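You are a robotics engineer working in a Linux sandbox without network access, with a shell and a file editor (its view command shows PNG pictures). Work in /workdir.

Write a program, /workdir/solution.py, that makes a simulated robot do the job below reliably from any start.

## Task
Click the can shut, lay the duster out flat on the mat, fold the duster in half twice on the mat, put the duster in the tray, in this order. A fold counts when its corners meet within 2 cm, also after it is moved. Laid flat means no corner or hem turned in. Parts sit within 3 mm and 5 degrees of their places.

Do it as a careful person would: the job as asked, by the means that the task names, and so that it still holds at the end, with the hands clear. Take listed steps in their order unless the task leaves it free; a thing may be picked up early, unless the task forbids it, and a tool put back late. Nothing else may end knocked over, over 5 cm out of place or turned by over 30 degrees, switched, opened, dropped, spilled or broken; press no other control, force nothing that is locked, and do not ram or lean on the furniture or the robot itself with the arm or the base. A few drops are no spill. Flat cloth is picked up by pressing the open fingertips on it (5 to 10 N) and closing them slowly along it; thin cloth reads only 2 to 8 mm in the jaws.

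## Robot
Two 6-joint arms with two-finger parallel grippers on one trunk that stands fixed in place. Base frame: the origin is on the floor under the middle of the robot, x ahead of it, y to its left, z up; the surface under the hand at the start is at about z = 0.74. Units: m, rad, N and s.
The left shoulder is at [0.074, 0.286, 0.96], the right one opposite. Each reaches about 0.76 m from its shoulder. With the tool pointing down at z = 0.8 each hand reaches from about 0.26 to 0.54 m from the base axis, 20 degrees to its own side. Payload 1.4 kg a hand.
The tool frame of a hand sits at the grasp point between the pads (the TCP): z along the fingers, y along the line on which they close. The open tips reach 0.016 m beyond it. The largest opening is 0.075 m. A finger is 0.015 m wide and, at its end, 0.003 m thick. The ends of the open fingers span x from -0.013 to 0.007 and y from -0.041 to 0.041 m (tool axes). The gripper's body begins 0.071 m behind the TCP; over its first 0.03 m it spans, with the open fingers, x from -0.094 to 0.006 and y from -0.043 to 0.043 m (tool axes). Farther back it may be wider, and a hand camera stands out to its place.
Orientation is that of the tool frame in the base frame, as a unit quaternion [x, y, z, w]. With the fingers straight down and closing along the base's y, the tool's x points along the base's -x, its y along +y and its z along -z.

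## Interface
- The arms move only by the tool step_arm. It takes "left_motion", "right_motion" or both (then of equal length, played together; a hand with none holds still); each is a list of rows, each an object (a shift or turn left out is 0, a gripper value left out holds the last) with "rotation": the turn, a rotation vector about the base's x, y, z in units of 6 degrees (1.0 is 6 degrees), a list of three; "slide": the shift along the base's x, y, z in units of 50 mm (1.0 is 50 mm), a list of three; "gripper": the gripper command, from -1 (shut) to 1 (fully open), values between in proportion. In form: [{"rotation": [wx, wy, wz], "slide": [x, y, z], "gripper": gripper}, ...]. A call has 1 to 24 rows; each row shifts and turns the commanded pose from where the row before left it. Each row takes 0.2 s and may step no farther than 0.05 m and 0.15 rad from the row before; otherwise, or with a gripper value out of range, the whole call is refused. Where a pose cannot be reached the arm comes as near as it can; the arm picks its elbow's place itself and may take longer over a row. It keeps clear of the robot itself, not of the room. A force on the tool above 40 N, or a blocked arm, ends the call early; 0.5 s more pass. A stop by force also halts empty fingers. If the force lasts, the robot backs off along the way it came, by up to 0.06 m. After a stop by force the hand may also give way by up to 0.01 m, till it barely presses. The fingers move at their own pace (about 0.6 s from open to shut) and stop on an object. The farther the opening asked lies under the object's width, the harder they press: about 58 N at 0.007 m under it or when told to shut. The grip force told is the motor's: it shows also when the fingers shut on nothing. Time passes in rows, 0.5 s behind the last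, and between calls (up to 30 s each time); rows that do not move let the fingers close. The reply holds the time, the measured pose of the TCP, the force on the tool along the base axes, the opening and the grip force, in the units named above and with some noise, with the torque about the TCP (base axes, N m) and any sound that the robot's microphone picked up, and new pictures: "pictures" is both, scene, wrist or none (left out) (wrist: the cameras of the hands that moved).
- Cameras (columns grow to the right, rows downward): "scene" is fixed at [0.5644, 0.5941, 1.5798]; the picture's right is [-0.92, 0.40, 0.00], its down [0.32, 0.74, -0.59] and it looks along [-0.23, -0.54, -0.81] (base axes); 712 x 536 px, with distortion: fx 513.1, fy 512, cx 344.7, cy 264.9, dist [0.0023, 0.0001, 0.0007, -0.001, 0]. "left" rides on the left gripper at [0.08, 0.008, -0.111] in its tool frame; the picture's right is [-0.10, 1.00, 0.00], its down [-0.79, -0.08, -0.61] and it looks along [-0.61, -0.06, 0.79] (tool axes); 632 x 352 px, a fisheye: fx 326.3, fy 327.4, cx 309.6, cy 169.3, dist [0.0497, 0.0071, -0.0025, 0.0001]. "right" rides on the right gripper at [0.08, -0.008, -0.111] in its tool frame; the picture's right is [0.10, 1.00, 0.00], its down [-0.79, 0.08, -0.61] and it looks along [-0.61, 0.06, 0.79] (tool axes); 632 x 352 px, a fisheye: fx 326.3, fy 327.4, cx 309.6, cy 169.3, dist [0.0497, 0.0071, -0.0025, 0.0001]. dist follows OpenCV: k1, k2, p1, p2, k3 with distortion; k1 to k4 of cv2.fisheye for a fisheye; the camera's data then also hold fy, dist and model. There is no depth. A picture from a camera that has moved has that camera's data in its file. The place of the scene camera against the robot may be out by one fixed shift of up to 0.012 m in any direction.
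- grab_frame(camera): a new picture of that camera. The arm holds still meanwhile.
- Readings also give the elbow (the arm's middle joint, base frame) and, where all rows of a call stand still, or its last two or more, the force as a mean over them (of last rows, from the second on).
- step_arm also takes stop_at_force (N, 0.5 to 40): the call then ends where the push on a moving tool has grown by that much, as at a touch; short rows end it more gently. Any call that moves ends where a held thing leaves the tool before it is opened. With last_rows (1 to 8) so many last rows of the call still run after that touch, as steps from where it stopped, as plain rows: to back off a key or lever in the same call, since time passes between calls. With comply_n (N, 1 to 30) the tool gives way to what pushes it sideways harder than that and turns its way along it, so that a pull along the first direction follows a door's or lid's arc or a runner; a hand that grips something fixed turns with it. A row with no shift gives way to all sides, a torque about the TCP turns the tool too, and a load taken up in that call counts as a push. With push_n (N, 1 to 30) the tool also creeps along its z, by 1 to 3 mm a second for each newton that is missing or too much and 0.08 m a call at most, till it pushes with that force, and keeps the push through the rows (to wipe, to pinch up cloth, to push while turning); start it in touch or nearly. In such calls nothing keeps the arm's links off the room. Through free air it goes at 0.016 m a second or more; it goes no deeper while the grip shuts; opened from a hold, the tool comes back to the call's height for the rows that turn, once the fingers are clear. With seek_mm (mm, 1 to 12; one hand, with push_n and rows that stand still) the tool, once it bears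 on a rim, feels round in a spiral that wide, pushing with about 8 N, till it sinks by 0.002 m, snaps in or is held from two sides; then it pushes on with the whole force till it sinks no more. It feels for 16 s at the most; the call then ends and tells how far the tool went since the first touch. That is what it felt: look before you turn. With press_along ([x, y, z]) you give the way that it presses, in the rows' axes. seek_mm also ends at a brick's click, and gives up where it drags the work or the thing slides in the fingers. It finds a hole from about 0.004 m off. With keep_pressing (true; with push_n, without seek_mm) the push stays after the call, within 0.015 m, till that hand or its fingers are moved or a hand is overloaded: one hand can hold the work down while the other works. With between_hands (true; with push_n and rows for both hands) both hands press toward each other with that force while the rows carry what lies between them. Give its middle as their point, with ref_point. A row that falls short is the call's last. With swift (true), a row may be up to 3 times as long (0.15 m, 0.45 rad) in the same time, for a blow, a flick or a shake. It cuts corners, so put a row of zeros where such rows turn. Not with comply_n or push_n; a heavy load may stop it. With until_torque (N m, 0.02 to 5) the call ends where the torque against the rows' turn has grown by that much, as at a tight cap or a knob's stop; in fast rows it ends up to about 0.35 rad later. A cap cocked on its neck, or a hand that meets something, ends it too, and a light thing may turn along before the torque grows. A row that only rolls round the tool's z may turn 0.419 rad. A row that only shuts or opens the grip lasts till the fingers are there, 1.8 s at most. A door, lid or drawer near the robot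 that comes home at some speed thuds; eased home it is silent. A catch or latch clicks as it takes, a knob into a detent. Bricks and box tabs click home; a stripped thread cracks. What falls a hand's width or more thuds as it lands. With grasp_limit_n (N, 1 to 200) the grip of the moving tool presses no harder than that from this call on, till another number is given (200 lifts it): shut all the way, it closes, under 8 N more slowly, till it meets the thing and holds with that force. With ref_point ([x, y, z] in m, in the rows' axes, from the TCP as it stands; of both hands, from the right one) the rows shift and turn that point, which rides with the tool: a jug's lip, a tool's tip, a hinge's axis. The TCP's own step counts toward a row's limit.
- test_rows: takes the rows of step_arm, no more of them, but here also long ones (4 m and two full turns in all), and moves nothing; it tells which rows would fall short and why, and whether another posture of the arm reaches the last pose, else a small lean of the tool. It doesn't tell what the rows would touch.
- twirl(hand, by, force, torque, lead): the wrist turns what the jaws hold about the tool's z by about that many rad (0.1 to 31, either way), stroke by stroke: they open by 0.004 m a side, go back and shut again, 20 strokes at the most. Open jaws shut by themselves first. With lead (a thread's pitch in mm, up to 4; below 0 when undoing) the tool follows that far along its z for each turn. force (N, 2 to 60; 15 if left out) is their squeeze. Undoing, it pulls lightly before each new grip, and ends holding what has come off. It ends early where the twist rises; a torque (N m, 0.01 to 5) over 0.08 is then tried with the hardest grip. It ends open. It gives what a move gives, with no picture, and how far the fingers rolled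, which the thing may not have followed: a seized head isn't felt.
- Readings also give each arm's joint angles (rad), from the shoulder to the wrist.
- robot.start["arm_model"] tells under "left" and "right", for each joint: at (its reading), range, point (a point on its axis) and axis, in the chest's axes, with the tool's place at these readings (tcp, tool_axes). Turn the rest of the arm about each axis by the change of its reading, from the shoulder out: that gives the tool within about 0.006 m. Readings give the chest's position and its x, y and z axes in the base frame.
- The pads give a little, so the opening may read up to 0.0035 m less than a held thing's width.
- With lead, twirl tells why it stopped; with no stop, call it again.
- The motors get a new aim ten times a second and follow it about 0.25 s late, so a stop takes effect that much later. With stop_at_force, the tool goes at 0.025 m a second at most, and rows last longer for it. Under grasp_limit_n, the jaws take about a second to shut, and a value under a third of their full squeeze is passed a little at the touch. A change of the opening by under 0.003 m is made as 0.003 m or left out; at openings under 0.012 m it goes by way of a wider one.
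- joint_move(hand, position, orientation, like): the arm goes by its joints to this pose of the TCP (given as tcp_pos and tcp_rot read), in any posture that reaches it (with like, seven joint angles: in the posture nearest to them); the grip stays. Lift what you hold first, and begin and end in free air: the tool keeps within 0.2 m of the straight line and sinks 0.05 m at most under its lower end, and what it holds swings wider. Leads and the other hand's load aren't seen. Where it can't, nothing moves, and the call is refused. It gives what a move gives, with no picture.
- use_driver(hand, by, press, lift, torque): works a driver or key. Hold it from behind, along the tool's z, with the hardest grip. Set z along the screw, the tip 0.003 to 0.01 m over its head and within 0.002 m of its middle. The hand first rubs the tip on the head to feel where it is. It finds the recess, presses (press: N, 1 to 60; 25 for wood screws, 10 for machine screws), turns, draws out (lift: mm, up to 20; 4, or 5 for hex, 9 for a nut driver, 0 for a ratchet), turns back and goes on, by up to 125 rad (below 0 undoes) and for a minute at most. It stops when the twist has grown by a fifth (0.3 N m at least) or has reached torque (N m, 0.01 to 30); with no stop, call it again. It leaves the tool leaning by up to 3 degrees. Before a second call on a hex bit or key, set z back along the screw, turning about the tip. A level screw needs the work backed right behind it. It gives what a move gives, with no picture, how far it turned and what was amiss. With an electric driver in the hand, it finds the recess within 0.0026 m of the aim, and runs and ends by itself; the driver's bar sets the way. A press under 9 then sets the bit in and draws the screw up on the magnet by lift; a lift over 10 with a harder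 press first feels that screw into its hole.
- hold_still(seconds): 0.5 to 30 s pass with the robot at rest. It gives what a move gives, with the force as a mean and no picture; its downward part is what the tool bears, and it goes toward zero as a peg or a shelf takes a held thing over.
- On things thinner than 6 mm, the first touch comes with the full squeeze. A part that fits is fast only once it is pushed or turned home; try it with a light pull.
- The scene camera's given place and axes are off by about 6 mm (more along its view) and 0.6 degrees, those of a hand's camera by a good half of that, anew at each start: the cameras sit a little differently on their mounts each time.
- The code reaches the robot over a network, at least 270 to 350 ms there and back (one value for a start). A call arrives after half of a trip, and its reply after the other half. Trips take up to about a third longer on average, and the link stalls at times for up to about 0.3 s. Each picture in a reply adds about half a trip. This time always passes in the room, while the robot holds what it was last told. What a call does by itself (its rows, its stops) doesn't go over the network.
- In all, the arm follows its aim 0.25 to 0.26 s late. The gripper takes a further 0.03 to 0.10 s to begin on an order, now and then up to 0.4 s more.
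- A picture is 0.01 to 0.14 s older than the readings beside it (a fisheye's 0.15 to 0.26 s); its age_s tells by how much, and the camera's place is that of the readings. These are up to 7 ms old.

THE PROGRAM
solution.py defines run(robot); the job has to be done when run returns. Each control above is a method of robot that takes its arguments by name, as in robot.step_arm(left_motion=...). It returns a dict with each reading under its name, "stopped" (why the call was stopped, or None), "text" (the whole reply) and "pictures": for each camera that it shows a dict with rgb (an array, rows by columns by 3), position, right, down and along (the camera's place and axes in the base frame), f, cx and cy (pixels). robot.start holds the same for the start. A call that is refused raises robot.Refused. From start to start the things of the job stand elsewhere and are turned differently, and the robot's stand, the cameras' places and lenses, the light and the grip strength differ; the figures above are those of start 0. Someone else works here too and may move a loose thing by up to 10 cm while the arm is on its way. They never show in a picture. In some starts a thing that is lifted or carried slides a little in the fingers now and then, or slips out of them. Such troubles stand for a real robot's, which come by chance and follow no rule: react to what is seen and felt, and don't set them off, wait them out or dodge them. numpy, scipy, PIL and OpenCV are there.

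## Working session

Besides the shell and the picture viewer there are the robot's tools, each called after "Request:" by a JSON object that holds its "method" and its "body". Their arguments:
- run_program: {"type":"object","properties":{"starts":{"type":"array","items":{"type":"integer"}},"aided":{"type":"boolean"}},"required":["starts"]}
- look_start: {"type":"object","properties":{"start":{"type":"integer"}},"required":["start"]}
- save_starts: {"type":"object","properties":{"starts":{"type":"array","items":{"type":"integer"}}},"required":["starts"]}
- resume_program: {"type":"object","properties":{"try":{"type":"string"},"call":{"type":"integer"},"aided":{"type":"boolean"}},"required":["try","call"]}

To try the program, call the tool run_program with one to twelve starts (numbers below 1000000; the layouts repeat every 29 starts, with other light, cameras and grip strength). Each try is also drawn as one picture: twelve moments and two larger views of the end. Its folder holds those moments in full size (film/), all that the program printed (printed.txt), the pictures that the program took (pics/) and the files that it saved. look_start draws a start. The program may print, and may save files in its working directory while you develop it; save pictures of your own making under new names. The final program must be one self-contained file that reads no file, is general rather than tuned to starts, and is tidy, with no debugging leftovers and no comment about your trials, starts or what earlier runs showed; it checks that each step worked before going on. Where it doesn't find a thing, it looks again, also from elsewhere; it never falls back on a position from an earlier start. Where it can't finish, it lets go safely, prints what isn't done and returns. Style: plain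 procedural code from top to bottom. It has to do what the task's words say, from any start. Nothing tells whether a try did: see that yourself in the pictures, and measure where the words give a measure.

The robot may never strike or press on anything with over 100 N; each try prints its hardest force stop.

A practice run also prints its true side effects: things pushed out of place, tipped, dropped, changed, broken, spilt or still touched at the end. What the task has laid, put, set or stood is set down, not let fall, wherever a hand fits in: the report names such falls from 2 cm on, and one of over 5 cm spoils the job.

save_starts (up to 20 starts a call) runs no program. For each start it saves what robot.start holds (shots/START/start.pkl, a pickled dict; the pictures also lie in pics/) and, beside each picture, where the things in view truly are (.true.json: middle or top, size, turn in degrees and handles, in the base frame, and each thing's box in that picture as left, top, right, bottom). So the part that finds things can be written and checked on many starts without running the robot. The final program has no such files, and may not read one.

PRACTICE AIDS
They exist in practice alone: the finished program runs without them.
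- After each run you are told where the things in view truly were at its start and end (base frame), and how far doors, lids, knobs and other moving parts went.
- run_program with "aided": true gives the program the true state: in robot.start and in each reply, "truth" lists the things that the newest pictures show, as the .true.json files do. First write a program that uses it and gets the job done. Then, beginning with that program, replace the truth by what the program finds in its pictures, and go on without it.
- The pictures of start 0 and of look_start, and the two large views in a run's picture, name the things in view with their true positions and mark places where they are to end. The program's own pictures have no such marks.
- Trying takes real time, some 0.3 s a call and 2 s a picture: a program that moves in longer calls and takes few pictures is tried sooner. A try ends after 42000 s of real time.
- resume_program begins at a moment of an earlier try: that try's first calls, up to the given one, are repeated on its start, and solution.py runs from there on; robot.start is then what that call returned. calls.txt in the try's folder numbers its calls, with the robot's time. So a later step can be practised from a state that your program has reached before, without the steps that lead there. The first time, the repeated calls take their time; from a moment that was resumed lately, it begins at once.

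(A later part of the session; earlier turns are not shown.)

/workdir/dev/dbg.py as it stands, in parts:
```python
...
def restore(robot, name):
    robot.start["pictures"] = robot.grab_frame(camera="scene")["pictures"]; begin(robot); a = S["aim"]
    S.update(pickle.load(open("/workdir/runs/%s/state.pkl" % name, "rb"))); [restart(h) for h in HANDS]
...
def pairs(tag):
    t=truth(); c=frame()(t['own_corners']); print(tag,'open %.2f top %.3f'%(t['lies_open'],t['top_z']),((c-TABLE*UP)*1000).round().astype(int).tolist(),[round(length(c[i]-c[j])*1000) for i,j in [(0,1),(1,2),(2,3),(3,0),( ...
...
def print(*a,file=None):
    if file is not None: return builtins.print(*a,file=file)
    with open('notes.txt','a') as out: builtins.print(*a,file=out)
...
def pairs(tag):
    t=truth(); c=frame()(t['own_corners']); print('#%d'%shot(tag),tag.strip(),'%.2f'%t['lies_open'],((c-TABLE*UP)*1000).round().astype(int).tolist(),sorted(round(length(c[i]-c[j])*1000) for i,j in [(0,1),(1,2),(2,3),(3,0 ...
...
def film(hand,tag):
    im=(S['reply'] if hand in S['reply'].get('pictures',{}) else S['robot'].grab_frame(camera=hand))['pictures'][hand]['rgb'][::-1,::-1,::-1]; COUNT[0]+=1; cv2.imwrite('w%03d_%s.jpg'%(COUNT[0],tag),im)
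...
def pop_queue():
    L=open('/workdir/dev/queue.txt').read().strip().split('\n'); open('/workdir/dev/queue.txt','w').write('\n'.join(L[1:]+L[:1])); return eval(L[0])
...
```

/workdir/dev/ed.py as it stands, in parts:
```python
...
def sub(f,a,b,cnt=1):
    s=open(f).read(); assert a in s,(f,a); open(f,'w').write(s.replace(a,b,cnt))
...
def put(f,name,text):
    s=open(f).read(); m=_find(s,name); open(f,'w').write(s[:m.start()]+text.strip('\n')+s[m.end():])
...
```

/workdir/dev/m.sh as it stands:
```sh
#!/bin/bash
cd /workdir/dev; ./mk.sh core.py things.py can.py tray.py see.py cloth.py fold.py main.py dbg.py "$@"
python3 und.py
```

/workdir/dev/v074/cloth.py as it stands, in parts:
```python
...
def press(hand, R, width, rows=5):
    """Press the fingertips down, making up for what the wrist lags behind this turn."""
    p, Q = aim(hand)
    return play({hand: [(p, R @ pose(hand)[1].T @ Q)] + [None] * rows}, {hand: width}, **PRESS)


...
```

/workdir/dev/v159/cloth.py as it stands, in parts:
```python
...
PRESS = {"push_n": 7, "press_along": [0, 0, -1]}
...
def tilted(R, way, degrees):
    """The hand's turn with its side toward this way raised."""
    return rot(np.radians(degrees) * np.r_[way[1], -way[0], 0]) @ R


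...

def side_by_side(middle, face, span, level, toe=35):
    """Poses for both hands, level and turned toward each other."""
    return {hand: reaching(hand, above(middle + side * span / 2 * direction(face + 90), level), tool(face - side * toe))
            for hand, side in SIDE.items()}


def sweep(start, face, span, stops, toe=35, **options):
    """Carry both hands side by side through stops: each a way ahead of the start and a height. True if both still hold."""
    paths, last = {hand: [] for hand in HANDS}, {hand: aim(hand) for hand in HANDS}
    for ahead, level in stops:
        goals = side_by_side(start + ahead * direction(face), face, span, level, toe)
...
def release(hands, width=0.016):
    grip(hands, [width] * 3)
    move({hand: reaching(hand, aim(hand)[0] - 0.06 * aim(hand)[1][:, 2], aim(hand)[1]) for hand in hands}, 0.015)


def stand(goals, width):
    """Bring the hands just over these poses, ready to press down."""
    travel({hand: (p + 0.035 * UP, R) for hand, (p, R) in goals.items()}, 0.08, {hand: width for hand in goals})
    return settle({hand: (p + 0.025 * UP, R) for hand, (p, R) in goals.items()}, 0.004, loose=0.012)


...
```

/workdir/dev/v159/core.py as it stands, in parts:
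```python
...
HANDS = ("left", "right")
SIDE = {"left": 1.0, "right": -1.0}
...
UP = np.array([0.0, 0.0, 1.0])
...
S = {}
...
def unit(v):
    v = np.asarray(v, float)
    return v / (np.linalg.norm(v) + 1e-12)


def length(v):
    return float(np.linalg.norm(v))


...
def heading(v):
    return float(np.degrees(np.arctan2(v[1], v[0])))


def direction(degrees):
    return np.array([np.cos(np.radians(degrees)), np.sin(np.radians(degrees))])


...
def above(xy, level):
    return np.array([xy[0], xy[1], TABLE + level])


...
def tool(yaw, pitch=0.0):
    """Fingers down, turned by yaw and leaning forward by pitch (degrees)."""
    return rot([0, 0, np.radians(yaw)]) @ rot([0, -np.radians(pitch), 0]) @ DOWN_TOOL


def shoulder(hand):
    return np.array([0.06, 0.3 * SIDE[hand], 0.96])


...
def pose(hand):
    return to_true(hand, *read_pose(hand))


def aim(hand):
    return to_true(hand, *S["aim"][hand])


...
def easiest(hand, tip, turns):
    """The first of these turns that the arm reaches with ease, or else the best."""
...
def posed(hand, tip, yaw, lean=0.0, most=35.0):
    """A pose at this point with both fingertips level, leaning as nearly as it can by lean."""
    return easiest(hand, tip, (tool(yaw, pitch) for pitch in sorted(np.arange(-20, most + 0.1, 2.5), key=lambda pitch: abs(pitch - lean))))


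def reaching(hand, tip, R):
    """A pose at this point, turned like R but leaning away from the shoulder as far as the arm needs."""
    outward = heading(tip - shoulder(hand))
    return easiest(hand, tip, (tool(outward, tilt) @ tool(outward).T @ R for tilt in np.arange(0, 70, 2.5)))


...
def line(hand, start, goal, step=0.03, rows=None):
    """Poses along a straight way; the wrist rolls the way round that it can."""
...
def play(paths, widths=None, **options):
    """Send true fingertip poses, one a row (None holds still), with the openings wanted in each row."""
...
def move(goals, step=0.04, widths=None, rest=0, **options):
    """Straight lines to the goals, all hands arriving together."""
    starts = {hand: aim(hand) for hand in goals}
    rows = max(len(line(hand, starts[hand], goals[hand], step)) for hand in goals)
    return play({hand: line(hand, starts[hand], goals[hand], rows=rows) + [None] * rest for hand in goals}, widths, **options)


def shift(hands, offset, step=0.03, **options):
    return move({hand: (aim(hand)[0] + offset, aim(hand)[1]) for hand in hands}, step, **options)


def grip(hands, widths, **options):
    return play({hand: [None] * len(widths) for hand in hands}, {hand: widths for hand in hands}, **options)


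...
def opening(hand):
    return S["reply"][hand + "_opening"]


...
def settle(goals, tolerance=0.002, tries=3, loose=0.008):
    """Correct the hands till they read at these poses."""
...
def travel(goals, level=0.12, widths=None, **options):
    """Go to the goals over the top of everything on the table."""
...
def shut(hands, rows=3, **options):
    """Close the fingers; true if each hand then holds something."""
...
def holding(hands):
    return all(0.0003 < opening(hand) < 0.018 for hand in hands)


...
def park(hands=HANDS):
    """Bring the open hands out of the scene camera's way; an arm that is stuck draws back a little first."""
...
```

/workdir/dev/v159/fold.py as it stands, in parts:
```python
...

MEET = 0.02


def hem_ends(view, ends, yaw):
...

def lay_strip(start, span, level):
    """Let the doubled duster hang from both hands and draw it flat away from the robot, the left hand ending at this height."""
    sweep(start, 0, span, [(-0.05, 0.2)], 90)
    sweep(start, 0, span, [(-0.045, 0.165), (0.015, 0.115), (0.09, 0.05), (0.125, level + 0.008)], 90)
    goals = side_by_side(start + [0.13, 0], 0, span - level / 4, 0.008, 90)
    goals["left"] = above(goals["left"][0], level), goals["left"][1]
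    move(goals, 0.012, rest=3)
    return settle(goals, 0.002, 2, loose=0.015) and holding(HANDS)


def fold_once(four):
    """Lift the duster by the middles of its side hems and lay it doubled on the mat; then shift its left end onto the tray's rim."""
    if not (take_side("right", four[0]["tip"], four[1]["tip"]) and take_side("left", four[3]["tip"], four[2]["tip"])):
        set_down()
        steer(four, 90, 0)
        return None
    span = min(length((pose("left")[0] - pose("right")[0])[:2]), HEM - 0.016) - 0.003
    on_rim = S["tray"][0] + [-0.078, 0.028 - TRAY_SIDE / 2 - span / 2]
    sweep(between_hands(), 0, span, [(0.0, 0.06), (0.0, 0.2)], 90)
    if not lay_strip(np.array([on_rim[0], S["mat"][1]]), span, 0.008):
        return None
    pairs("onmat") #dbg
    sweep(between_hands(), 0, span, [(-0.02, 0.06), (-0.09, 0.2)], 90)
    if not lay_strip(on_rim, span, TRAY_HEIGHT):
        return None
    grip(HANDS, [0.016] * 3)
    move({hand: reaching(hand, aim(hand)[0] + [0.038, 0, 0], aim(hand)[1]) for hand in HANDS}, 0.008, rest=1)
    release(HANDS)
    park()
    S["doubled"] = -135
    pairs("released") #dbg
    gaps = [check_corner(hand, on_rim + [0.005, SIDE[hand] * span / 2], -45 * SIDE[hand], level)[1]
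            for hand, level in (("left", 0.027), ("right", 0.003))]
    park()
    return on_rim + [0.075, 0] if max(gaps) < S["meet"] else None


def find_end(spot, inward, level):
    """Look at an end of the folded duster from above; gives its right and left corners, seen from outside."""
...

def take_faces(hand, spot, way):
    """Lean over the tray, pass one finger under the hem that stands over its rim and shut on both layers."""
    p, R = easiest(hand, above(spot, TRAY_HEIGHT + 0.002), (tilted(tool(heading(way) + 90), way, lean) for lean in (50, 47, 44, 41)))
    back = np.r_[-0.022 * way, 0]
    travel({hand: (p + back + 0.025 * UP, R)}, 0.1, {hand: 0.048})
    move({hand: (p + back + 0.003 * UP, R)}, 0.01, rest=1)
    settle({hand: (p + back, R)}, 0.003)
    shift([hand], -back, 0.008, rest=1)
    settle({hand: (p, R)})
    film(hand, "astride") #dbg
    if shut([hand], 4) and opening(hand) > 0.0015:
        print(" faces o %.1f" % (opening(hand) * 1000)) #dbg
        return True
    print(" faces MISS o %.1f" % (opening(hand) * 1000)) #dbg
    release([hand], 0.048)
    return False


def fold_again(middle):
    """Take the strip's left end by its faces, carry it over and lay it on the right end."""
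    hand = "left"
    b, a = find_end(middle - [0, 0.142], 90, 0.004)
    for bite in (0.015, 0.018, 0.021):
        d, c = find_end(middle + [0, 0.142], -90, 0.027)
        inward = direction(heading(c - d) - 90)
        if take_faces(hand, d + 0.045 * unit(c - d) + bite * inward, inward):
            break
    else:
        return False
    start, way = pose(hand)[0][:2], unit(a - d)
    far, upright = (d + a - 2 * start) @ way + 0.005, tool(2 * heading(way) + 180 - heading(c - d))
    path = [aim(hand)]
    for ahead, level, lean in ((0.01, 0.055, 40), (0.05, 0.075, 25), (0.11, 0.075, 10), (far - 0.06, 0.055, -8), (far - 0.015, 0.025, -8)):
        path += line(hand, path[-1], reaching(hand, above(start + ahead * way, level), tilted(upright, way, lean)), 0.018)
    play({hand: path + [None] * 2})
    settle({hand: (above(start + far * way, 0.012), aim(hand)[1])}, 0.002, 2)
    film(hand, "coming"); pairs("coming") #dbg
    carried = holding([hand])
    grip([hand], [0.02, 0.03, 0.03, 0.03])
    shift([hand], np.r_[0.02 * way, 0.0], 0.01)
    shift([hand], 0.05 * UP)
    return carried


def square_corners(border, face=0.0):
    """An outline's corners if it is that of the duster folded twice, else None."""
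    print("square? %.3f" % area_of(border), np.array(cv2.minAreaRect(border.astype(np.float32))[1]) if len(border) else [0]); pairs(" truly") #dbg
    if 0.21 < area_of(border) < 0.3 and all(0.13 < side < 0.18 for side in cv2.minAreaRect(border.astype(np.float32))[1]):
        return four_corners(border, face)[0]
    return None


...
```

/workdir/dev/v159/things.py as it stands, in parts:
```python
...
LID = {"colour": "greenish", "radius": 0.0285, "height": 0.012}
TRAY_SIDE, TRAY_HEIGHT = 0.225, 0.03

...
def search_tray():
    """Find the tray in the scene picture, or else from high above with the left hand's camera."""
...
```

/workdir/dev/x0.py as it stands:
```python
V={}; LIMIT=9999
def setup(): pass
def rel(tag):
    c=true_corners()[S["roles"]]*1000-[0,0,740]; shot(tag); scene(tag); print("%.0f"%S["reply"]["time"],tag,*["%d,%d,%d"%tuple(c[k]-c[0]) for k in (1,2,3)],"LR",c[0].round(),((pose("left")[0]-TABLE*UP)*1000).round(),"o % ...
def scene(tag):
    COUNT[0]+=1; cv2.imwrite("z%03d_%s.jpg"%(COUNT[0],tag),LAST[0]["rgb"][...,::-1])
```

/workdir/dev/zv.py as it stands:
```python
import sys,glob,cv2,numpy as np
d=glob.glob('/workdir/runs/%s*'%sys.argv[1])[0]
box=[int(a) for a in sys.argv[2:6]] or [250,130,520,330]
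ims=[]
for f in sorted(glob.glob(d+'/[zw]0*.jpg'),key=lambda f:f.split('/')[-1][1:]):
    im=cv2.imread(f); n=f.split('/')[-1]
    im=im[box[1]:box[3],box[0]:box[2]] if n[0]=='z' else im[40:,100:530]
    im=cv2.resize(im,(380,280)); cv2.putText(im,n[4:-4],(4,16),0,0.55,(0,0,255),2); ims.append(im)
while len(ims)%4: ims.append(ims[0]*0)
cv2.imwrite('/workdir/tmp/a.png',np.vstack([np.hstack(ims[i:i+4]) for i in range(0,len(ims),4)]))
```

View /workdir/tmp/a.png

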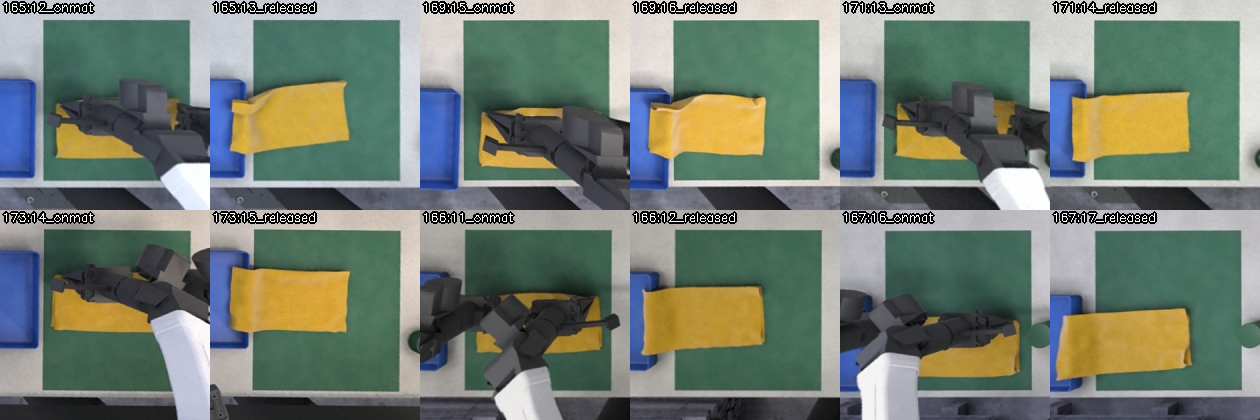

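```bash
cd /workdir/dev; cat > x.py <<'E'
exec(open('ed.py').read())
put('cloth.py','side_by_side','''
def side_by_side(middle, face, span, level, toe=35):
    """Poses for both hands, level and turned toward each other as far as their wrists allow."""
    poses = {}
    for hand, side in SIDE.items():
        p = above(middle + side * span / 2 * direction(face + 90), level)
        outward = heading(p - shoulder(hand))
        poses[hand] = reaching(hand, p, tool(np.clip(face - side * toe, outward - 100, outward + 100)))
    return poses
''')
put('fold.py','lay_strip','''
def lay_strip(start, span, step):
    """Let the doubled duster hang from both hands and draw it flat away from the robot, the left hand ending a step higher."""
    sweep(start, 0, span, [(-0.05, 0.2)], 90)
    sweep(start, 0, span, [(-0.045, 0.165), (0.015, 0.115), (0.09, 0.05), (0.125, step + 0.016)], 90)
    goals = {hand: (p + (step * (hand == "left") + 0.014 * length(R[:2, 2])) * UP, R)
             for hand, (p, R) in side_by_side(start + [0.13, 0], 0, span - step / 4, 0.008, 90).items()}
    move(goals, 0.012, rest=3)
    return settle(goals, 0.002, 2, loose=0.015) and holding(HANDS)
''')
sub('fold.py','span, 0.008):','span, 0.0):')
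sub('fold.py','span, TRAY_HEIGHT):','span, TRAY_HEIGHT - 0.004):')
sub('fold.py','[-0.078, 0.028 - TRAY_SIDE / 2 - span / 2]','[-0.078, OVERHANG - TRAY_INSIDE / 2 - STRIP / 2]')
sub('fold.py','on_rim + [0.005, SIDE[hand] * span / 2]','on_rim + [0.012, SIDE[hand] * STRIP / 2]')
sub('fold.py','on_rim + [0.075, 0]','on_rim + [0.084, 0]')
sub('fold.py','MEET = 0.02\n','MEET = 0.02\nSTRIP, OVERHANG = 0.286, 0.019\n')
sub('things.py','TRAY_SIDE, TRAY_HEIGHT = 0.225, 0.03','TRAY_SIDE, TRAY_INSIDE, TRAY_HEIGHT = 0.225, 0.214, 0.03')
put('fold.py','take_faces','''
def draw_back(spot, by):
    """Press on the duster with the right hand and slide it so far to the right."""
    hand = "right"
    if stand({hand: posed(hand, above(spot, 0.003), 90)}, 0.03) and press([hand], 0.03, 9, **PRESS):
        goal = pose(hand)[0] - [0, by, 0]
        for _ in range(3):
            shift([hand], (goal - pose(hand)[0]) * [1, 1, 0], 0.005, rest=1, **PRESS)
    move({hand: (np.r_[pose(hand)[0][:2], aim(hand)[0][2]], aim(hand)[1])}, 0.02)
    shift([hand], 0.06 * UP, 0.02)
    park([hand])


def leaning(hand, tip, yaw, way, lean):
    """A pose with the fingers slanting along a hem, and leaning back from the way across it by as much of lean as the arm can."""
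    return easiest(hand, tip, (tilted(tool(yaw, V.get("pitch", 25)), way, share * lean) for share in np.arange(1, 0, -0.08)))


def take_faces(hand, spot, way):
    """Lean over the tray, pass one finger under the hem that stands over its rim, raise it and shut on both layers."""
    p, R = leaning(hand, above(spot, TRAY_HEIGHT + 0.003), heading(way) + 90, way, 58)
    width, back = 0.044, np.r_[-0.026 * way, 0]
    under = above(spot, 0.011) - width / 2 * R[:, 1]
    travel({hand: (under + back + 0.025 * UP, R)}, 0.1, {hand: width})
    move({hand: (under + back + 0.004 * UP, R)}, 0.01, rest=1)
    settle({hand: (under + back, R)}, 0.003)
    shift([hand], -back, 0.008, rest=1)
    film(hand, "astride") #dbg
    goal = aim(hand)[0] + p - pose(hand)[0], aim(hand)[1]
    play({hand: line(hand, aim(hand), goal, rows=4) + [None]}, {hand: [width, 0.036, 0.026, 0.016]})
    settle({hand: (p, R)})
    if shut([hand], 2) and opening(hand) > 0.0015:
        print(" faces o %.1f" % (opening(hand) * 1000)); film(hand, "shut") #dbg
        return True
    print(" faces MISS o %.1f" % (opening(hand) * 1000)) #dbg
    release([hand], width)
    return False
''')
put('fold.py','fold_again','''
def fold_again(middle):
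    """Take the strip's left end by its faces, carry it over and lay it on the right end."""
    hand, right, left = "left", middle - [0, STRIP / 2], middle + [0, STRIP / 2]
    b, a = find_end(right, 90, 0.004)
    print(" faces over %.0f" % ((a[1] - right[1]) * 1000)) #dbg
    if a[1] - right[1] > 0.005:
        park([hand])
        draw_back(a + [0.05, 0.04], a[1] - right[1])
        pairs("drawn") #dbg
        b, a = find_end(right, 90, 0.004)
    for bite in (0.016, 0.018, 0.02):
        d, c = find_end(left, -90, 0.027)
        d = a + STRIP * unit(d - a)
        if take_faces(hand, d + [V.get("along", 0.035), -bite], direction(-90)):
            break
    else:
        return False
    start, way = pose(hand)[0][:2], unit(a - d)
    far, path = (d + a - 2 * start) @ way + 0.002, [aim(hand)]
    for ahead, level, lean in ((0.01, 0.055, 40), (0.05, 0.075, 20), (0.11, 0.075, 0), (far - 0.06, 0.055, -30), (far - 0.015, 0.025, -38)):
        path += line(hand, path[-1], leaning(hand, above(start + ahead * way, level), 2 * heading(way) + 180, way, lean), 0.018)
    play({hand: path + [None] * 2})
    settle({hand: (above(start + far * way, 0.014), aim(hand)[1])}, 0.002, 2)
    film(hand, "coming"); pairs("coming") #dbg
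    carried = holding([hand])
    grip([hand], [0.014] * 3)
    p, R = aim(hand)
    move({hand: reaching(hand, p + np.r_[0.025 * way, 0.008], R)}, 0.008)
    move({hand: reaching(hand, p + np.r_[0.025 * way, 0.06], tilted(R, way, 30))})
    film(hand, "free"); pairs("free") #dbg
    return carried
''')
E
python3 x.py; cat > e72.py <<'E'
def run(robot):
    P=pop_queue(); print(P); V.update(P); restore(robot, P["run"]); park(); S["tray"]=search_tray()
    globals()["pairs"]=rel; rel("start")
    fold_again(S["tray"][0] + [0.006, OVERHANG - TRAY_INSIDE / 2 - STRIP / 2]); park(); rel("end")
E
echo 'dict(run="159_start173")
dict(run="159_start166")' > queue.txt; ./m.sh x0.py e72.py; for s in 173 166; do t=$(grep -m1 "== once" ../runs/159_start$s/notes.txt | sed 's/.*=//'); ./callat.sh 159_start$s $t; echo; done
```

```text
dups ['play', 'fold_once', 'run', 'report', 'pairs']
shadow cloth in layer_gap
undefined run {'refusal'}
242 530.8 s step_arm;

177 390.9 s step_arm;
```

Request:
{"method": "resume_program", "body": {"try": "159_start173", "call": 242, "aided": true}}

```text
start 173: the program ran to its end; ended at 611 s after 41 calls; force stops 0; side effects: none; picture: runs/160_start173/film.png
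truly, at the start (base frame, m): wax can middle [0.283, -0.196, 0.759], turned -30.0 degrees; wax can lid middle [0.217, -0.286, 0.746], turned 5.0 degrees; duster middle [0.442, -0.257, 0.759], its own corners [[0.388, -0.241, 0.741], [0.372, -0.327, 0.752], [0.493, -0.225, 0.742], [0.449, -0.146, 0.744]], 24% lying open; mat top [0.36, 0.005, 0.74], turned -90.0 degrees; tray top [0.429, 0.245, 0.744], turned -64.0 degrees; crayon middle [0.272, -0.461, 0.748], turned -20.0 degrees; tray middle [0.429, 0.245, 0.755], turned -64.0 degrees
truly, at the end (base frame, m): wax can middle [0.289, -0.216, 0.759], turned -30.0 degrees; wax can lid middle [0.289, -0.216, 0.777], turned 63.0 degrees; duster middle [0.388, 0.015, 0.745], its own corners [[0.326, -0.053, 0.762], [0.323, -0.06, 0.752], [0.317, -0.057, 0.745], [0.325, -0.054, 0.741]], 27% lying open; mat top [0.36, 0.005, 0.74], turned -90.0 degrees; tray top [0.389, 0.313, 0.744], turned -89.0 degrees; crayon middle [0.272, -0.461, 0.748], turned -20.0 degrees; tray middle [0.389, 0.313, 0.755], turned -89.0 degrees; blue shorts middle [0.375, -0.725, 0.766], its own corners (two of the hem, then the upper outer ends) [[0.403, -0.648, 0.741], [0.411, -0.825, 0.741], [0.371, -0.714, 0.761], [0.4, -0.704, 0.768]], the middle of its top edge [0.416, -0.653, 0.765], 21% lying open
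```

```bash
cd /workdir/dev; cat ../runs/160_*/notes.txt; grep -E "draw_back|take_faces|fold_again" ../runs/160_*/log.txt | cut -c1-200;  python3 zv.py 160 150 80 560 400
```

```text
{'run': '159_start173'}
533 start -9,-1,5 3,273,8 7,275,4 LR [315. -39.   1.] [219. 412. 232.] o 75.0
 end 1 [ 0.464 -0.045] [-0.006  0.016]
 end 1 [ 0.309 -0.04 ] [-0.012  0.021]
 faces over 21
565 drawn -8,-1,5 -12,280,18 -8,280,10 LR [322. -56.   1.] [218. 413. 233.] o 75.0
 end 1 [ 0.473 -0.053] [0.004 0.009]
 end 1 [ 0.317 -0.058] [-0.004  0.004]
 end 1 [0.309 0.222] [-0.012 -0.002]
 end 0 [0.469 0.224] [0. 0.]
 faces o 2.5
599 coming -7,-2,6 0,0,20 2,25,16 LR [322. -59.   1.] [351. -40.  15.] o 2.5
605 free -8,-2,4 -2,-5,11 1,0,21 LR [321. -58.   1.] [348. -60.  73.] o 13.7
611 end -8,-2,4 -2,-5,11 1,0,21 LR [321. -58.   1.] [217. 412. 234.] o 75.0
552 press<draw_back r [360   0   1] d[  1  -2 -14] y90 p0 r0.1 f[-1  0  6] o30.1  
554 draw_back<fold_again r [362  -5   2] d[ -1 -18 -13] y-270 p3 r-1.1 f[0 4 7] o30.3  
556 draw_back<fold_again r [365 -15   2] d[ -6 -25 -13] y-269 p4 r-2.1 f[0 5 7] o30.1  
557 draw_back<fold_again r [365 -18   2] d[-12 -28 -12] y-269 p5 r-3.0 f[0 5 9] o30.1  
559 draw_back<fold_again r [364 -15   0] d[  1  -3 -11] y90 p0 r-0.1 f[-4 -3 10] o30.3  
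560 draw_back<fold_again r [366 -16  40] d[-1 -2  0] y90 p1 r-0.5 f[ 0  0 -2] o30.1  
577 travel<take_faces l [340 228  57] d[ 4 -1 -2] y3 p12 r-57.5 f[0 1 2] o43.9  
579 take_faces<fold_again l [341 228  37] d[ 2 -2 -3] y2 p12 r-57.5 f[0 0 2] o43.9  
580 settle<take_faces l [346 226  30] d[ 0 -2 -3] y-0 p13 r-57.8 f[-2  0  2] o43.9  
582 take_faces<fold_again l [343 200  31] d[ 4 -2 -4] y-0 p13 r-58.7 f[0 2 2] o43.9  
585 take_faces<fold_again l [349 214  31] d[-1 -4 -3] y-1 p14 r-58.2 f[ 0 -1 -1] o16.1  
586 settle<take_faces l [339 209  33] d[ 3 -2 -3] y1 p12 r-58.5 f[ 0  2 -3] o16.1  
587 settle<take_faces l [347 213  34] d[ 0 -3 -4] y-1 p14 r-57.9 f[ 0  1 -2] o16.1  
588 settle<take_faces l [340 211  32] d[ 4 -2 -3] y1 p13 r-58.1 f[ 1  0 -2] o16.1  
590 shut<take_faces l [342 211  38] d[ 2 -1 -9] y-1 p13 r-59.0 f[ 0  0 -1] o2.5  
596 fold_again<run l [346 -25  27] d[ 2 -1 -2] y4 p22 r28.3 f[-3  6  1] o2.5  
597 settle<fold_again l [352 -40  16] d[-1 -3 -5] y4 p23 r29.2 f[-3  6  1] o2.5  
599 settle<fold_again l [351 -40  15] d[-3 -3 -6] y4 p23 r28.9 f[ 1 -4  2] o2.5  
602 fold_again<run l [352 -39  15] d[-4 -4 -6] y4 p23 r29.1 f[-1  2  0] o13.7  
604 fold_again<run l [347 -63  17] d[ 2 -5  0] y6 p29 r21.7 f[ 3 -5 -2] o13.7  
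605 fold_again<run l [348 -60  73] d[ 0 -8 -4] y3 p25 r0.8 f[ 2 -4  0] o13.7  
```

View /workdir/tmp/a.png

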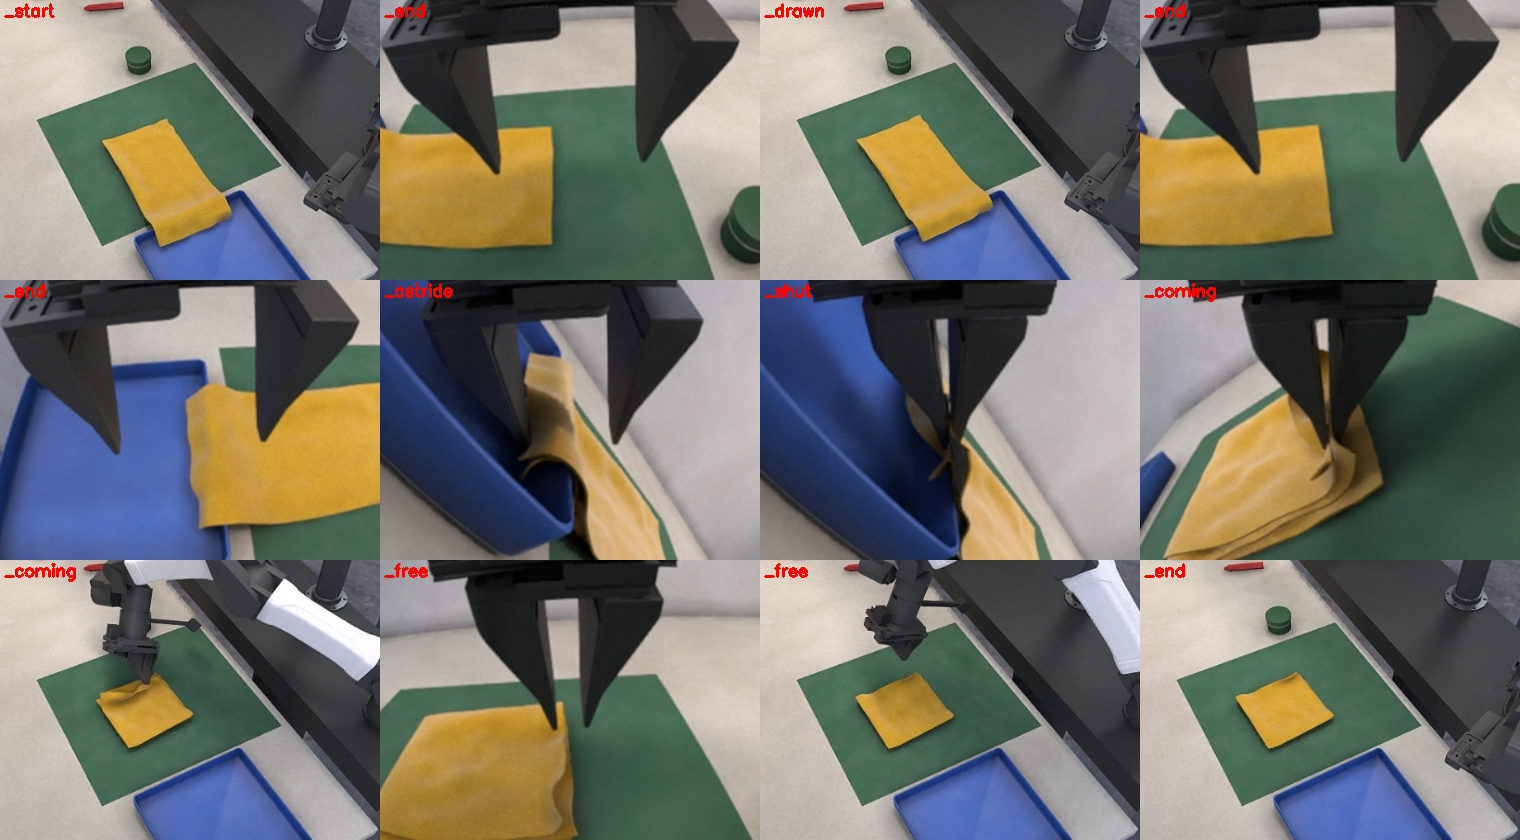

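```bash
cd /workdir/dev && mkdir -p v161 && cp core.py things.py can.py tray.py see.py cloth.py fold.py main.py v161/ && wc -l core.py things.py can.py tray.py see.py cloth.py fold.py main.py && cat fold.py
```

```text
  630 core.py
  119 things.py
  183 can.py
   67 tray.py
  146 see.py
  453 cloth.py
  254 fold.py
   68 main.py
 1920 total


# ---------------------------------------------------------------- folding

MEET = 0.02
STRIP, OVERHANG = 0.286, 0.019


def hem_ends(view, ends, yaw):
    """A hem's two corners, found near where they are expected, and the place on the hem midway between them."""
    middle = np.mean(ends, axis=0)
    parts = duster_borders(view, middle, 0.19)
    found = [outermost(parts, heading(tip - middle - HEM / 2 * direction(yaw)), tip, 0.035) for tip in ends]
    print(" ends", [c and (round(c["angle"]), round(c["blunt"] * 1000)) for c in found]) #dbg
    ends = np.array([corner["tip"] if corner else tip for corner, tip in zip(found, ends)])
    middle = ends.mean(0)
    hem = outermost(parts, yaw + 180, middle, 0.02)
    return ends, middle + ((hem["point"] - middle) @ direction(yaw) if hem else 0) * direction(yaw)


def take_side(hand, near, far):
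    """Pinch a side hem midway between its corners; if they then lie unequally far from the fingers, smooth it and pinch anew."""
    along, ends, back = unit(far - near), (near, far), 0.003
    yaw = heading(along) - 90 * SIDE[hand]
    for attempt, (inside, width) in enumerate(((0.006, 0.046), (0.008, 0.046), (0.006, 0.048), (0.014, 0.056))):
        spot = np.mean(ends, axis=0)
        view = hover(hand, spot + 0.03 * direction(yaw), posed(hand, above(spot, 0.12), yaw)[1], 0.13)
        ends, spot = hem_ends(view, ends, yaw)
        t = side_truth(view, hand, "side", spot, yaw) #dbg
        spot = spot + inside * direction(yaw) - back * along
        R = posed(hand, above(spot, 0), yaw)[1]
        travel({hand: (above(spot, 0.04), R)}, 0.08, {hand: width})
        if pinch(hand, spot, R, width):
            shift([hand], 0.01 * UP, rest=2, pictures="wrist")
            drawn, _ = hem_ends(hand_view(hand), ends + width / 2 * np.array([along, -along]), yaw)
            surplus = 2 * (pose(hand)[0][:2] - drawn.mean(0)) @ along
            u = side_truth(views(False)[hand], hand, "drawn", pose(hand)[0][:2], yaw); print(" middle %s got %.0f surplus %.0f:%.0f" % (hand[0], (S["pinched"] - t) @ along * 1000, surplus * 1000, 2000 * (pose(hand)[0][:2] - u) @ along)) #dbg
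            if abs(surplus + 0.004) < 0.011 + 0.003 * attempt:
                return True
            back = 0.003 + np.clip(surplus / 8, -0.004, 0.004)
            move({hand: (above(aim(hand)[0], 0.008), R)}, 0.012)
            press([hand], 0, 5, **PRESS)
            grip([hand], width * np.array([0.2, 0.4, 0.6, 0.8, 1, 1, 1]), **PRESS)
    return False


def check_corner(hand, corner, inward, level):
    """Look closely at a folded corner; gives its tip and how far apart its layers end."""
    spot = corner + 0.03 * direction(inward)
    view = hover(hand, spot, posed(hand, above(spot, 0.08), inward)[1], 0.072 + level)
    keep_view(view, hand, sys._getframe(1).f_code.co_name, *layer_gap(view, corner, inward, level), inward, level) #dbg
    return layer_gap(view, corner, inward, level)


def corners_meet(four):
    """Whether the duster's own four corners meet on the mat; one that is rolled back gets two strokes and a second look."""
    inward = heading(four[2]["tip"] - four[0]["tip"])
    corner, gap = check_corner("right", four[0]["tip"], inward, 0.007)
    if gap > S["meet"]:
        park(["right"])
        for back in (0.05, 0.012):
            iron("left", corner + back * direction(inward), inward + 180)
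        park(["left"])
        gap = check_corner("right", corner, inward, 0.007)[1]
    return gap < MEET + 0.002


def lay_strip(start, span, step):
    """Let the doubled duster hang from both hands and draw it flat away from the robot, the left hand ending a step higher."""
    sweep(start, 0, span, [(-0.05, 0.2)], 90)
    sweep(start, 0, span, [(-0.045, 0.165), (0.015, 0.115), (0.09, 0.05), (0.125, step + 0.016)], 90)
    goals = {hand: (p + (step * (hand == "left") + 0.014 * length(R[:2, 2])) * UP, R)
             for hand, (p, R) in side_by_side(start + [0.13, 0], 0, span - step / 4, 0.008, 90).items()}
    move(goals, 0.012, rest=3)
    return settle(goals, 0.002, 2, loose=0.015) and holding(HANDS)


def fold_once(four):
    """Lift the duster by the middles of its side hems and lay it doubled on the mat; then shift its left end onto the tray's rim."""
    if not (take_side("right", four[0]["tip"], four[1]["tip"]) and take_side("left", four[3]["tip"], four[2]["tip"])):
        set_down()
        steer(four, 90, 0)
        return None
    span = min(length((pose("left")[0] - pose("right")[0])[:2]), HEM - 0.016) - 0.003
    on_rim = S["tray"][0] + [-0.078, OVERHANG - TRAY_INSIDE / 2 - STRIP / 2]
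    sweep(between_hands(), 0, span, [(0.0, 0.06), (0.0, 0.2)], 90)
    if not lay_strip(np.array([on_rim[0], S["mat"][1]]), span, 0.0):
        return None
    pairs("onmat") #dbg
    sweep(between_hands(), 0, span, [(-0.02, 0.06), (-0.09, 0.2)], 90)
    if not lay_strip(on_rim, span, TRAY_HEIGHT - 0.004):
        return None
    grip(HANDS, [0.016] * 3)
    move({hand: reaching(hand, aim(hand)[0] + [0.038, 0, 0], aim(hand)[1]) for hand in HANDS}, 0.008, rest=1)
    release(HANDS)
    park()
    S["doubled"] = -135
    pairs("released") #dbg
    gaps = [check_corner(hand, on_rim + [0.012, SIDE[hand] * STRIP / 2], -45 * SIDE[hand], level)[1]
            for hand, level in (("left", 0.027), ("right", 0.003))]
    park()
    return on_rim + [0.084, 0] if max(gaps) < S["meet"] else None


def find_end(spot, inward, level):
    """Look at an end of the folded duster from above; gives its right and left corners, seen from outside."""
    view = hover("left", spot - [0.035, 0], posed("left", above(spot, 0.1), 0)[1], 0.13, OPEN)
    ends = []
    for side in (-1, 1):
        near = spot + side * HEM / 4 * direction(inward + 90)
        tips = [c["tip"] for c in corners_in(view, spot, 0.14, level) if abs(wrap(c["inward"] - inward + 45 * side)) < 30
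                and 55 < c["angle"] < 125 and max(c["hems"]) > 0.02 and length(c["tip"] - near) < 0.035]
        ends.append(min(tips, key=lambda tip: tip @ direction(inward - 45 * side), default=near))
        print(" end", len(tips), ends[-1], ends[-1] - near) #dbg
    film("left", "end") #dbg
    return ends


def draw_back(spot, by):
    """Press on the duster with the right hand and slide it so far to the right."""
    hand = "right"
    if stand({hand: posed(hand, above(spot, 0.003), 90)}, 0.03) and press([hand], 0.03, 9, **PRESS):
        goal = pose(hand)[0] - [0, by, 0]
        for _ in range(3):
            shift([hand], (goal - pose(hand)[0]) * [1, 1, 0], 0.005, rest=1, **PRESS)
    move({hand: (np.r_[pose(hand)[0][:2], aim(hand)[0][2]], aim(hand)[1])}, 0.02)
    shift([hand], 0.06 * UP, 0.02)
    park([hand])


def leaning(hand, tip, yaw, way, lean):
    """A pose with the fingers slanting along a hem, and leaning back from the way across it by as much of lean as the arm can."""
    return easiest(hand, tip, (tilted(tool(yaw, V.get("pitch", 25)), way, share * lean) for share in np.arange(1, 0, -0.08)))


def take_faces(hand, spot, way):
    """Lean over the tray, pass one finger under the hem that stands over its rim, raise it and shut on both layers."""
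    p, R = leaning(hand, above(spot, TRAY_HEIGHT + 0.003), heading(way) + 90, way, 58)
    width, back = 0.044, np.r_[-0.026 * way, 0]
    under = above(spot, 0.011) - width / 2 * R[:, 1]
    travel({hand: (under + back + 0.025 * UP, R)}, 0.1, {hand: width})
    move({hand: (under + back + 0.004 * UP, R)}, 0.01, rest=1)
    settle({hand: (under + back, R)}, 0.003)
    shift([hand], -back, 0.008, rest=1)
    film(hand, "astride") #dbg
    goal = aim(hand)[0] + p - pose(hand)[0], aim(hand)[1]
    play({hand: line(hand, aim(hand), goal, rows=4) + [None]}, {hand: [width, 0.036, 0.026, 0.016]})
    settle({hand: (p, R)})
    if shut([hand], 2) and opening(hand) > 0.0015:
        print(" faces o %.1f" % (opening(hand) * 1000)); film(hand, "shut") #dbg
        return True
    print(" faces MISS o %.1f" % (opening(hand) * 1000)) #dbg
    release([hand], width)
    return False


def fold_again(middle):
    """Take the strip's left end by its faces, carry it over and lay it on the right end."""
    hand, right, left = "left", middle - [0, STRIP / 2], middle + [0, STRIP / 2]
    b, a = find_end(right, 90, 0.004)
    print(" faces over %.0f" % ((a[1] - right[1]) * 1000)) #dbg
    if a[1] - right[1] > 0.005:
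        park([hand])
        draw_back(a + [0.05, 0.04], a[1] - right[1])
        pairs("drawn") #dbg
        b, a = find_end(right, 90, 0.004)
    for bite in (0.016, 0.018, 0.02):
        d, c = find_end(left, -90, 0.027)
        d = a + STRIP * unit(d - a)
        if take_faces(hand, d + [V.get("along", 0.035), -bite], direction(-90)):
            break
    else:
        return False
    start, way = pose(hand)[0][:2], unit(a - d)
    far, path = (d + a - 2 * start) @ way + 0.002, [aim(hand)]
    for ahead, level, lean in ((0.01, 0.055, 40), (0.05, 0.075, 20), (0.11, 0.075, 0), (far - 0.06, 0.055, -30), (far - 0.015, 0.025, -38)):
        path += line(hand, path[-1], leaning(hand, above(start + ahead * way, level), 2 * heading(way) + 180, way, lean), 0.018)
    play({hand: path + [None] * 2})
    settle({hand: (above(start + far * way, 0.014), aim(hand)[1])}, 0.002, 2)
    film(hand, "coming"); pairs("coming") #dbg
    carried = holding([hand])
    grip([hand], [0.014] * 3)
    p, R = aim(hand)
    move({hand: reaching(hand, p + np.r_[0.025 * way, 0.008], R)}, 0.008)
    move({hand: reaching(hand, p + np.r_[0.025 * way, 0.06], tilted(R, way, 30))})
    film(hand, "free"); pairs("free") #dbg
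    return carried


def square_corners(border, face=0.0):
    """An outline's corners if it is that of the duster folded twice, else None."""
    print("square? %.3f" % area_of(border), np.array(cv2.minAreaRect(border.astype(np.float32))[1]) if len(border) else [0]); pairs(" truly") #dbg
    if 0.21 < area_of(border) < 0.3 and all(0.13 < side < 0.18 for side in cv2.minAreaRect(border.astype(np.float32))[1]):
        return four_corners(border, face)[0]
    return None


def scoop(hand, spot, yaw, width):
    """One finger pins the layers down; the other slides along the mat and pushes their edge up into a ridge against it."""
    way, push = direction(yaw - 90), dict(PRESS, push_n=9.5)
    middle = spot + (width / 2 - 0.006) * way
    upright = posed(hand, above(middle, 0), yaw, most=40)[1]

    def astride(gap):
        return tilted(upright, way, np.degrees(0.0024 / max(gap + 0.003, 0.025)) + 1.1)

    travel({hand: (above(middle - 0.006 * way, 0.046), astride(width))}, 0.06, {hand: width})
    if not (lower(hand, above(middle, 0.011), astride(width)) and press([hand], width, 7, **push)):
        return False
    film(hand, "r%.1f" % np.degrees(pose(hand)[1][2, 1])); trace = ["slid %.0f" % (length(middle - pose(hand)[0][:2]) * 1000)] #dbg
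    middle = pose(hand)[0][:2]
    for gap in np.linspace(width, 0, 6)[1:]:
        ahead = middle + (width - max(gap, 0.006)) / 2 * way - pose(hand)[0][:2]
        goal = aim(hand)[0] + np.r_[ahead, 0], astride(gap) @ pose(hand)[1].T @ aim(hand)[1]
        if not play({hand: line(hand, aim(hand), goal, rows=2)}, {hand: [gap + width / 10, gap]}, **push):
            grip([hand], [opening(hand)] * 4, **push)
            trace.append("STOP") #dbg
    shut([hand], 1)
    print(" scoop", *trace, "o %.1f" % (opening(hand) * 1000)); film(hand, "o%.1f" % (opening(hand) * 1000)) #dbg
    return holding([hand])


def stow(four, attempt):
    """Take the folded duster by its closed corner, where all layers pull alike, and draw it along its diagonal into the tray."""
    hand, width = "left", (0.047, 0.052, 0.047)[attempt]
    face, spot = heading(four[2]["tip"] - four[0]["tip"]), four[2]["point"]
    if not move_tray(lambda tray: (spot + 0.2 * direction(face), face - 37), np.zeros((0, 3)), 0.02):
        return False
    view = hover(hand, spot + 0.02 * direction(face - 90), posed(hand, above(spot, 0), face - 90, most=40)[1], 0.08)
    corner = outermost(duster_borders(view, spot, 0.1, 0.005), face, spot, 0.04)
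    if corner is None or not scoop(hand, corner["point"], face - 90, width):
        return False
    pairs("scooped") #dbg
    if opening(hand) < (0.0028, 0.0024, 0.0015)[attempt]:
        release([hand], 0.04)
        return False
    start, goal = pose(hand)[0][:2], S["tray"][0] + 0.07 * direction(wrap(S["tray"][1], 90) + 45)
    far, way, high = length(goal - start), unit(goal - start), V.get("high", 0.06)
    carry(hand, start, way, face - 90, [(0.0, 0.03), (0.01, 0.05), (0.09, high), (far - 0.065, high)])
    pairs("rim") #dbg
    if not holding([hand]):
        return False
    carry(hand, start, way, face - 90, [(far - 0.025, 0.04), (far, 0.01)])
    release([hand], 0.04)
    return True


def lies_in_tray():
    """Whether the duster lies in the tray as a small square whose corners meet."""
    set_down()
    middle, turn = S["tray"]
    four = square_corners(duster_border(overlook("left", middle, 0.2), middle, 0.19, 0.01)[0], turn)
    return (four is not None and length((four[0]["tip"] + four[2]["tip"]) / 2 - middle) < 0.035
            and check_corner("left", four[0]["tip"], heading(four[2]["tip"] - four[0]["tip"]), 0.012)[1] < S["meet"])
```

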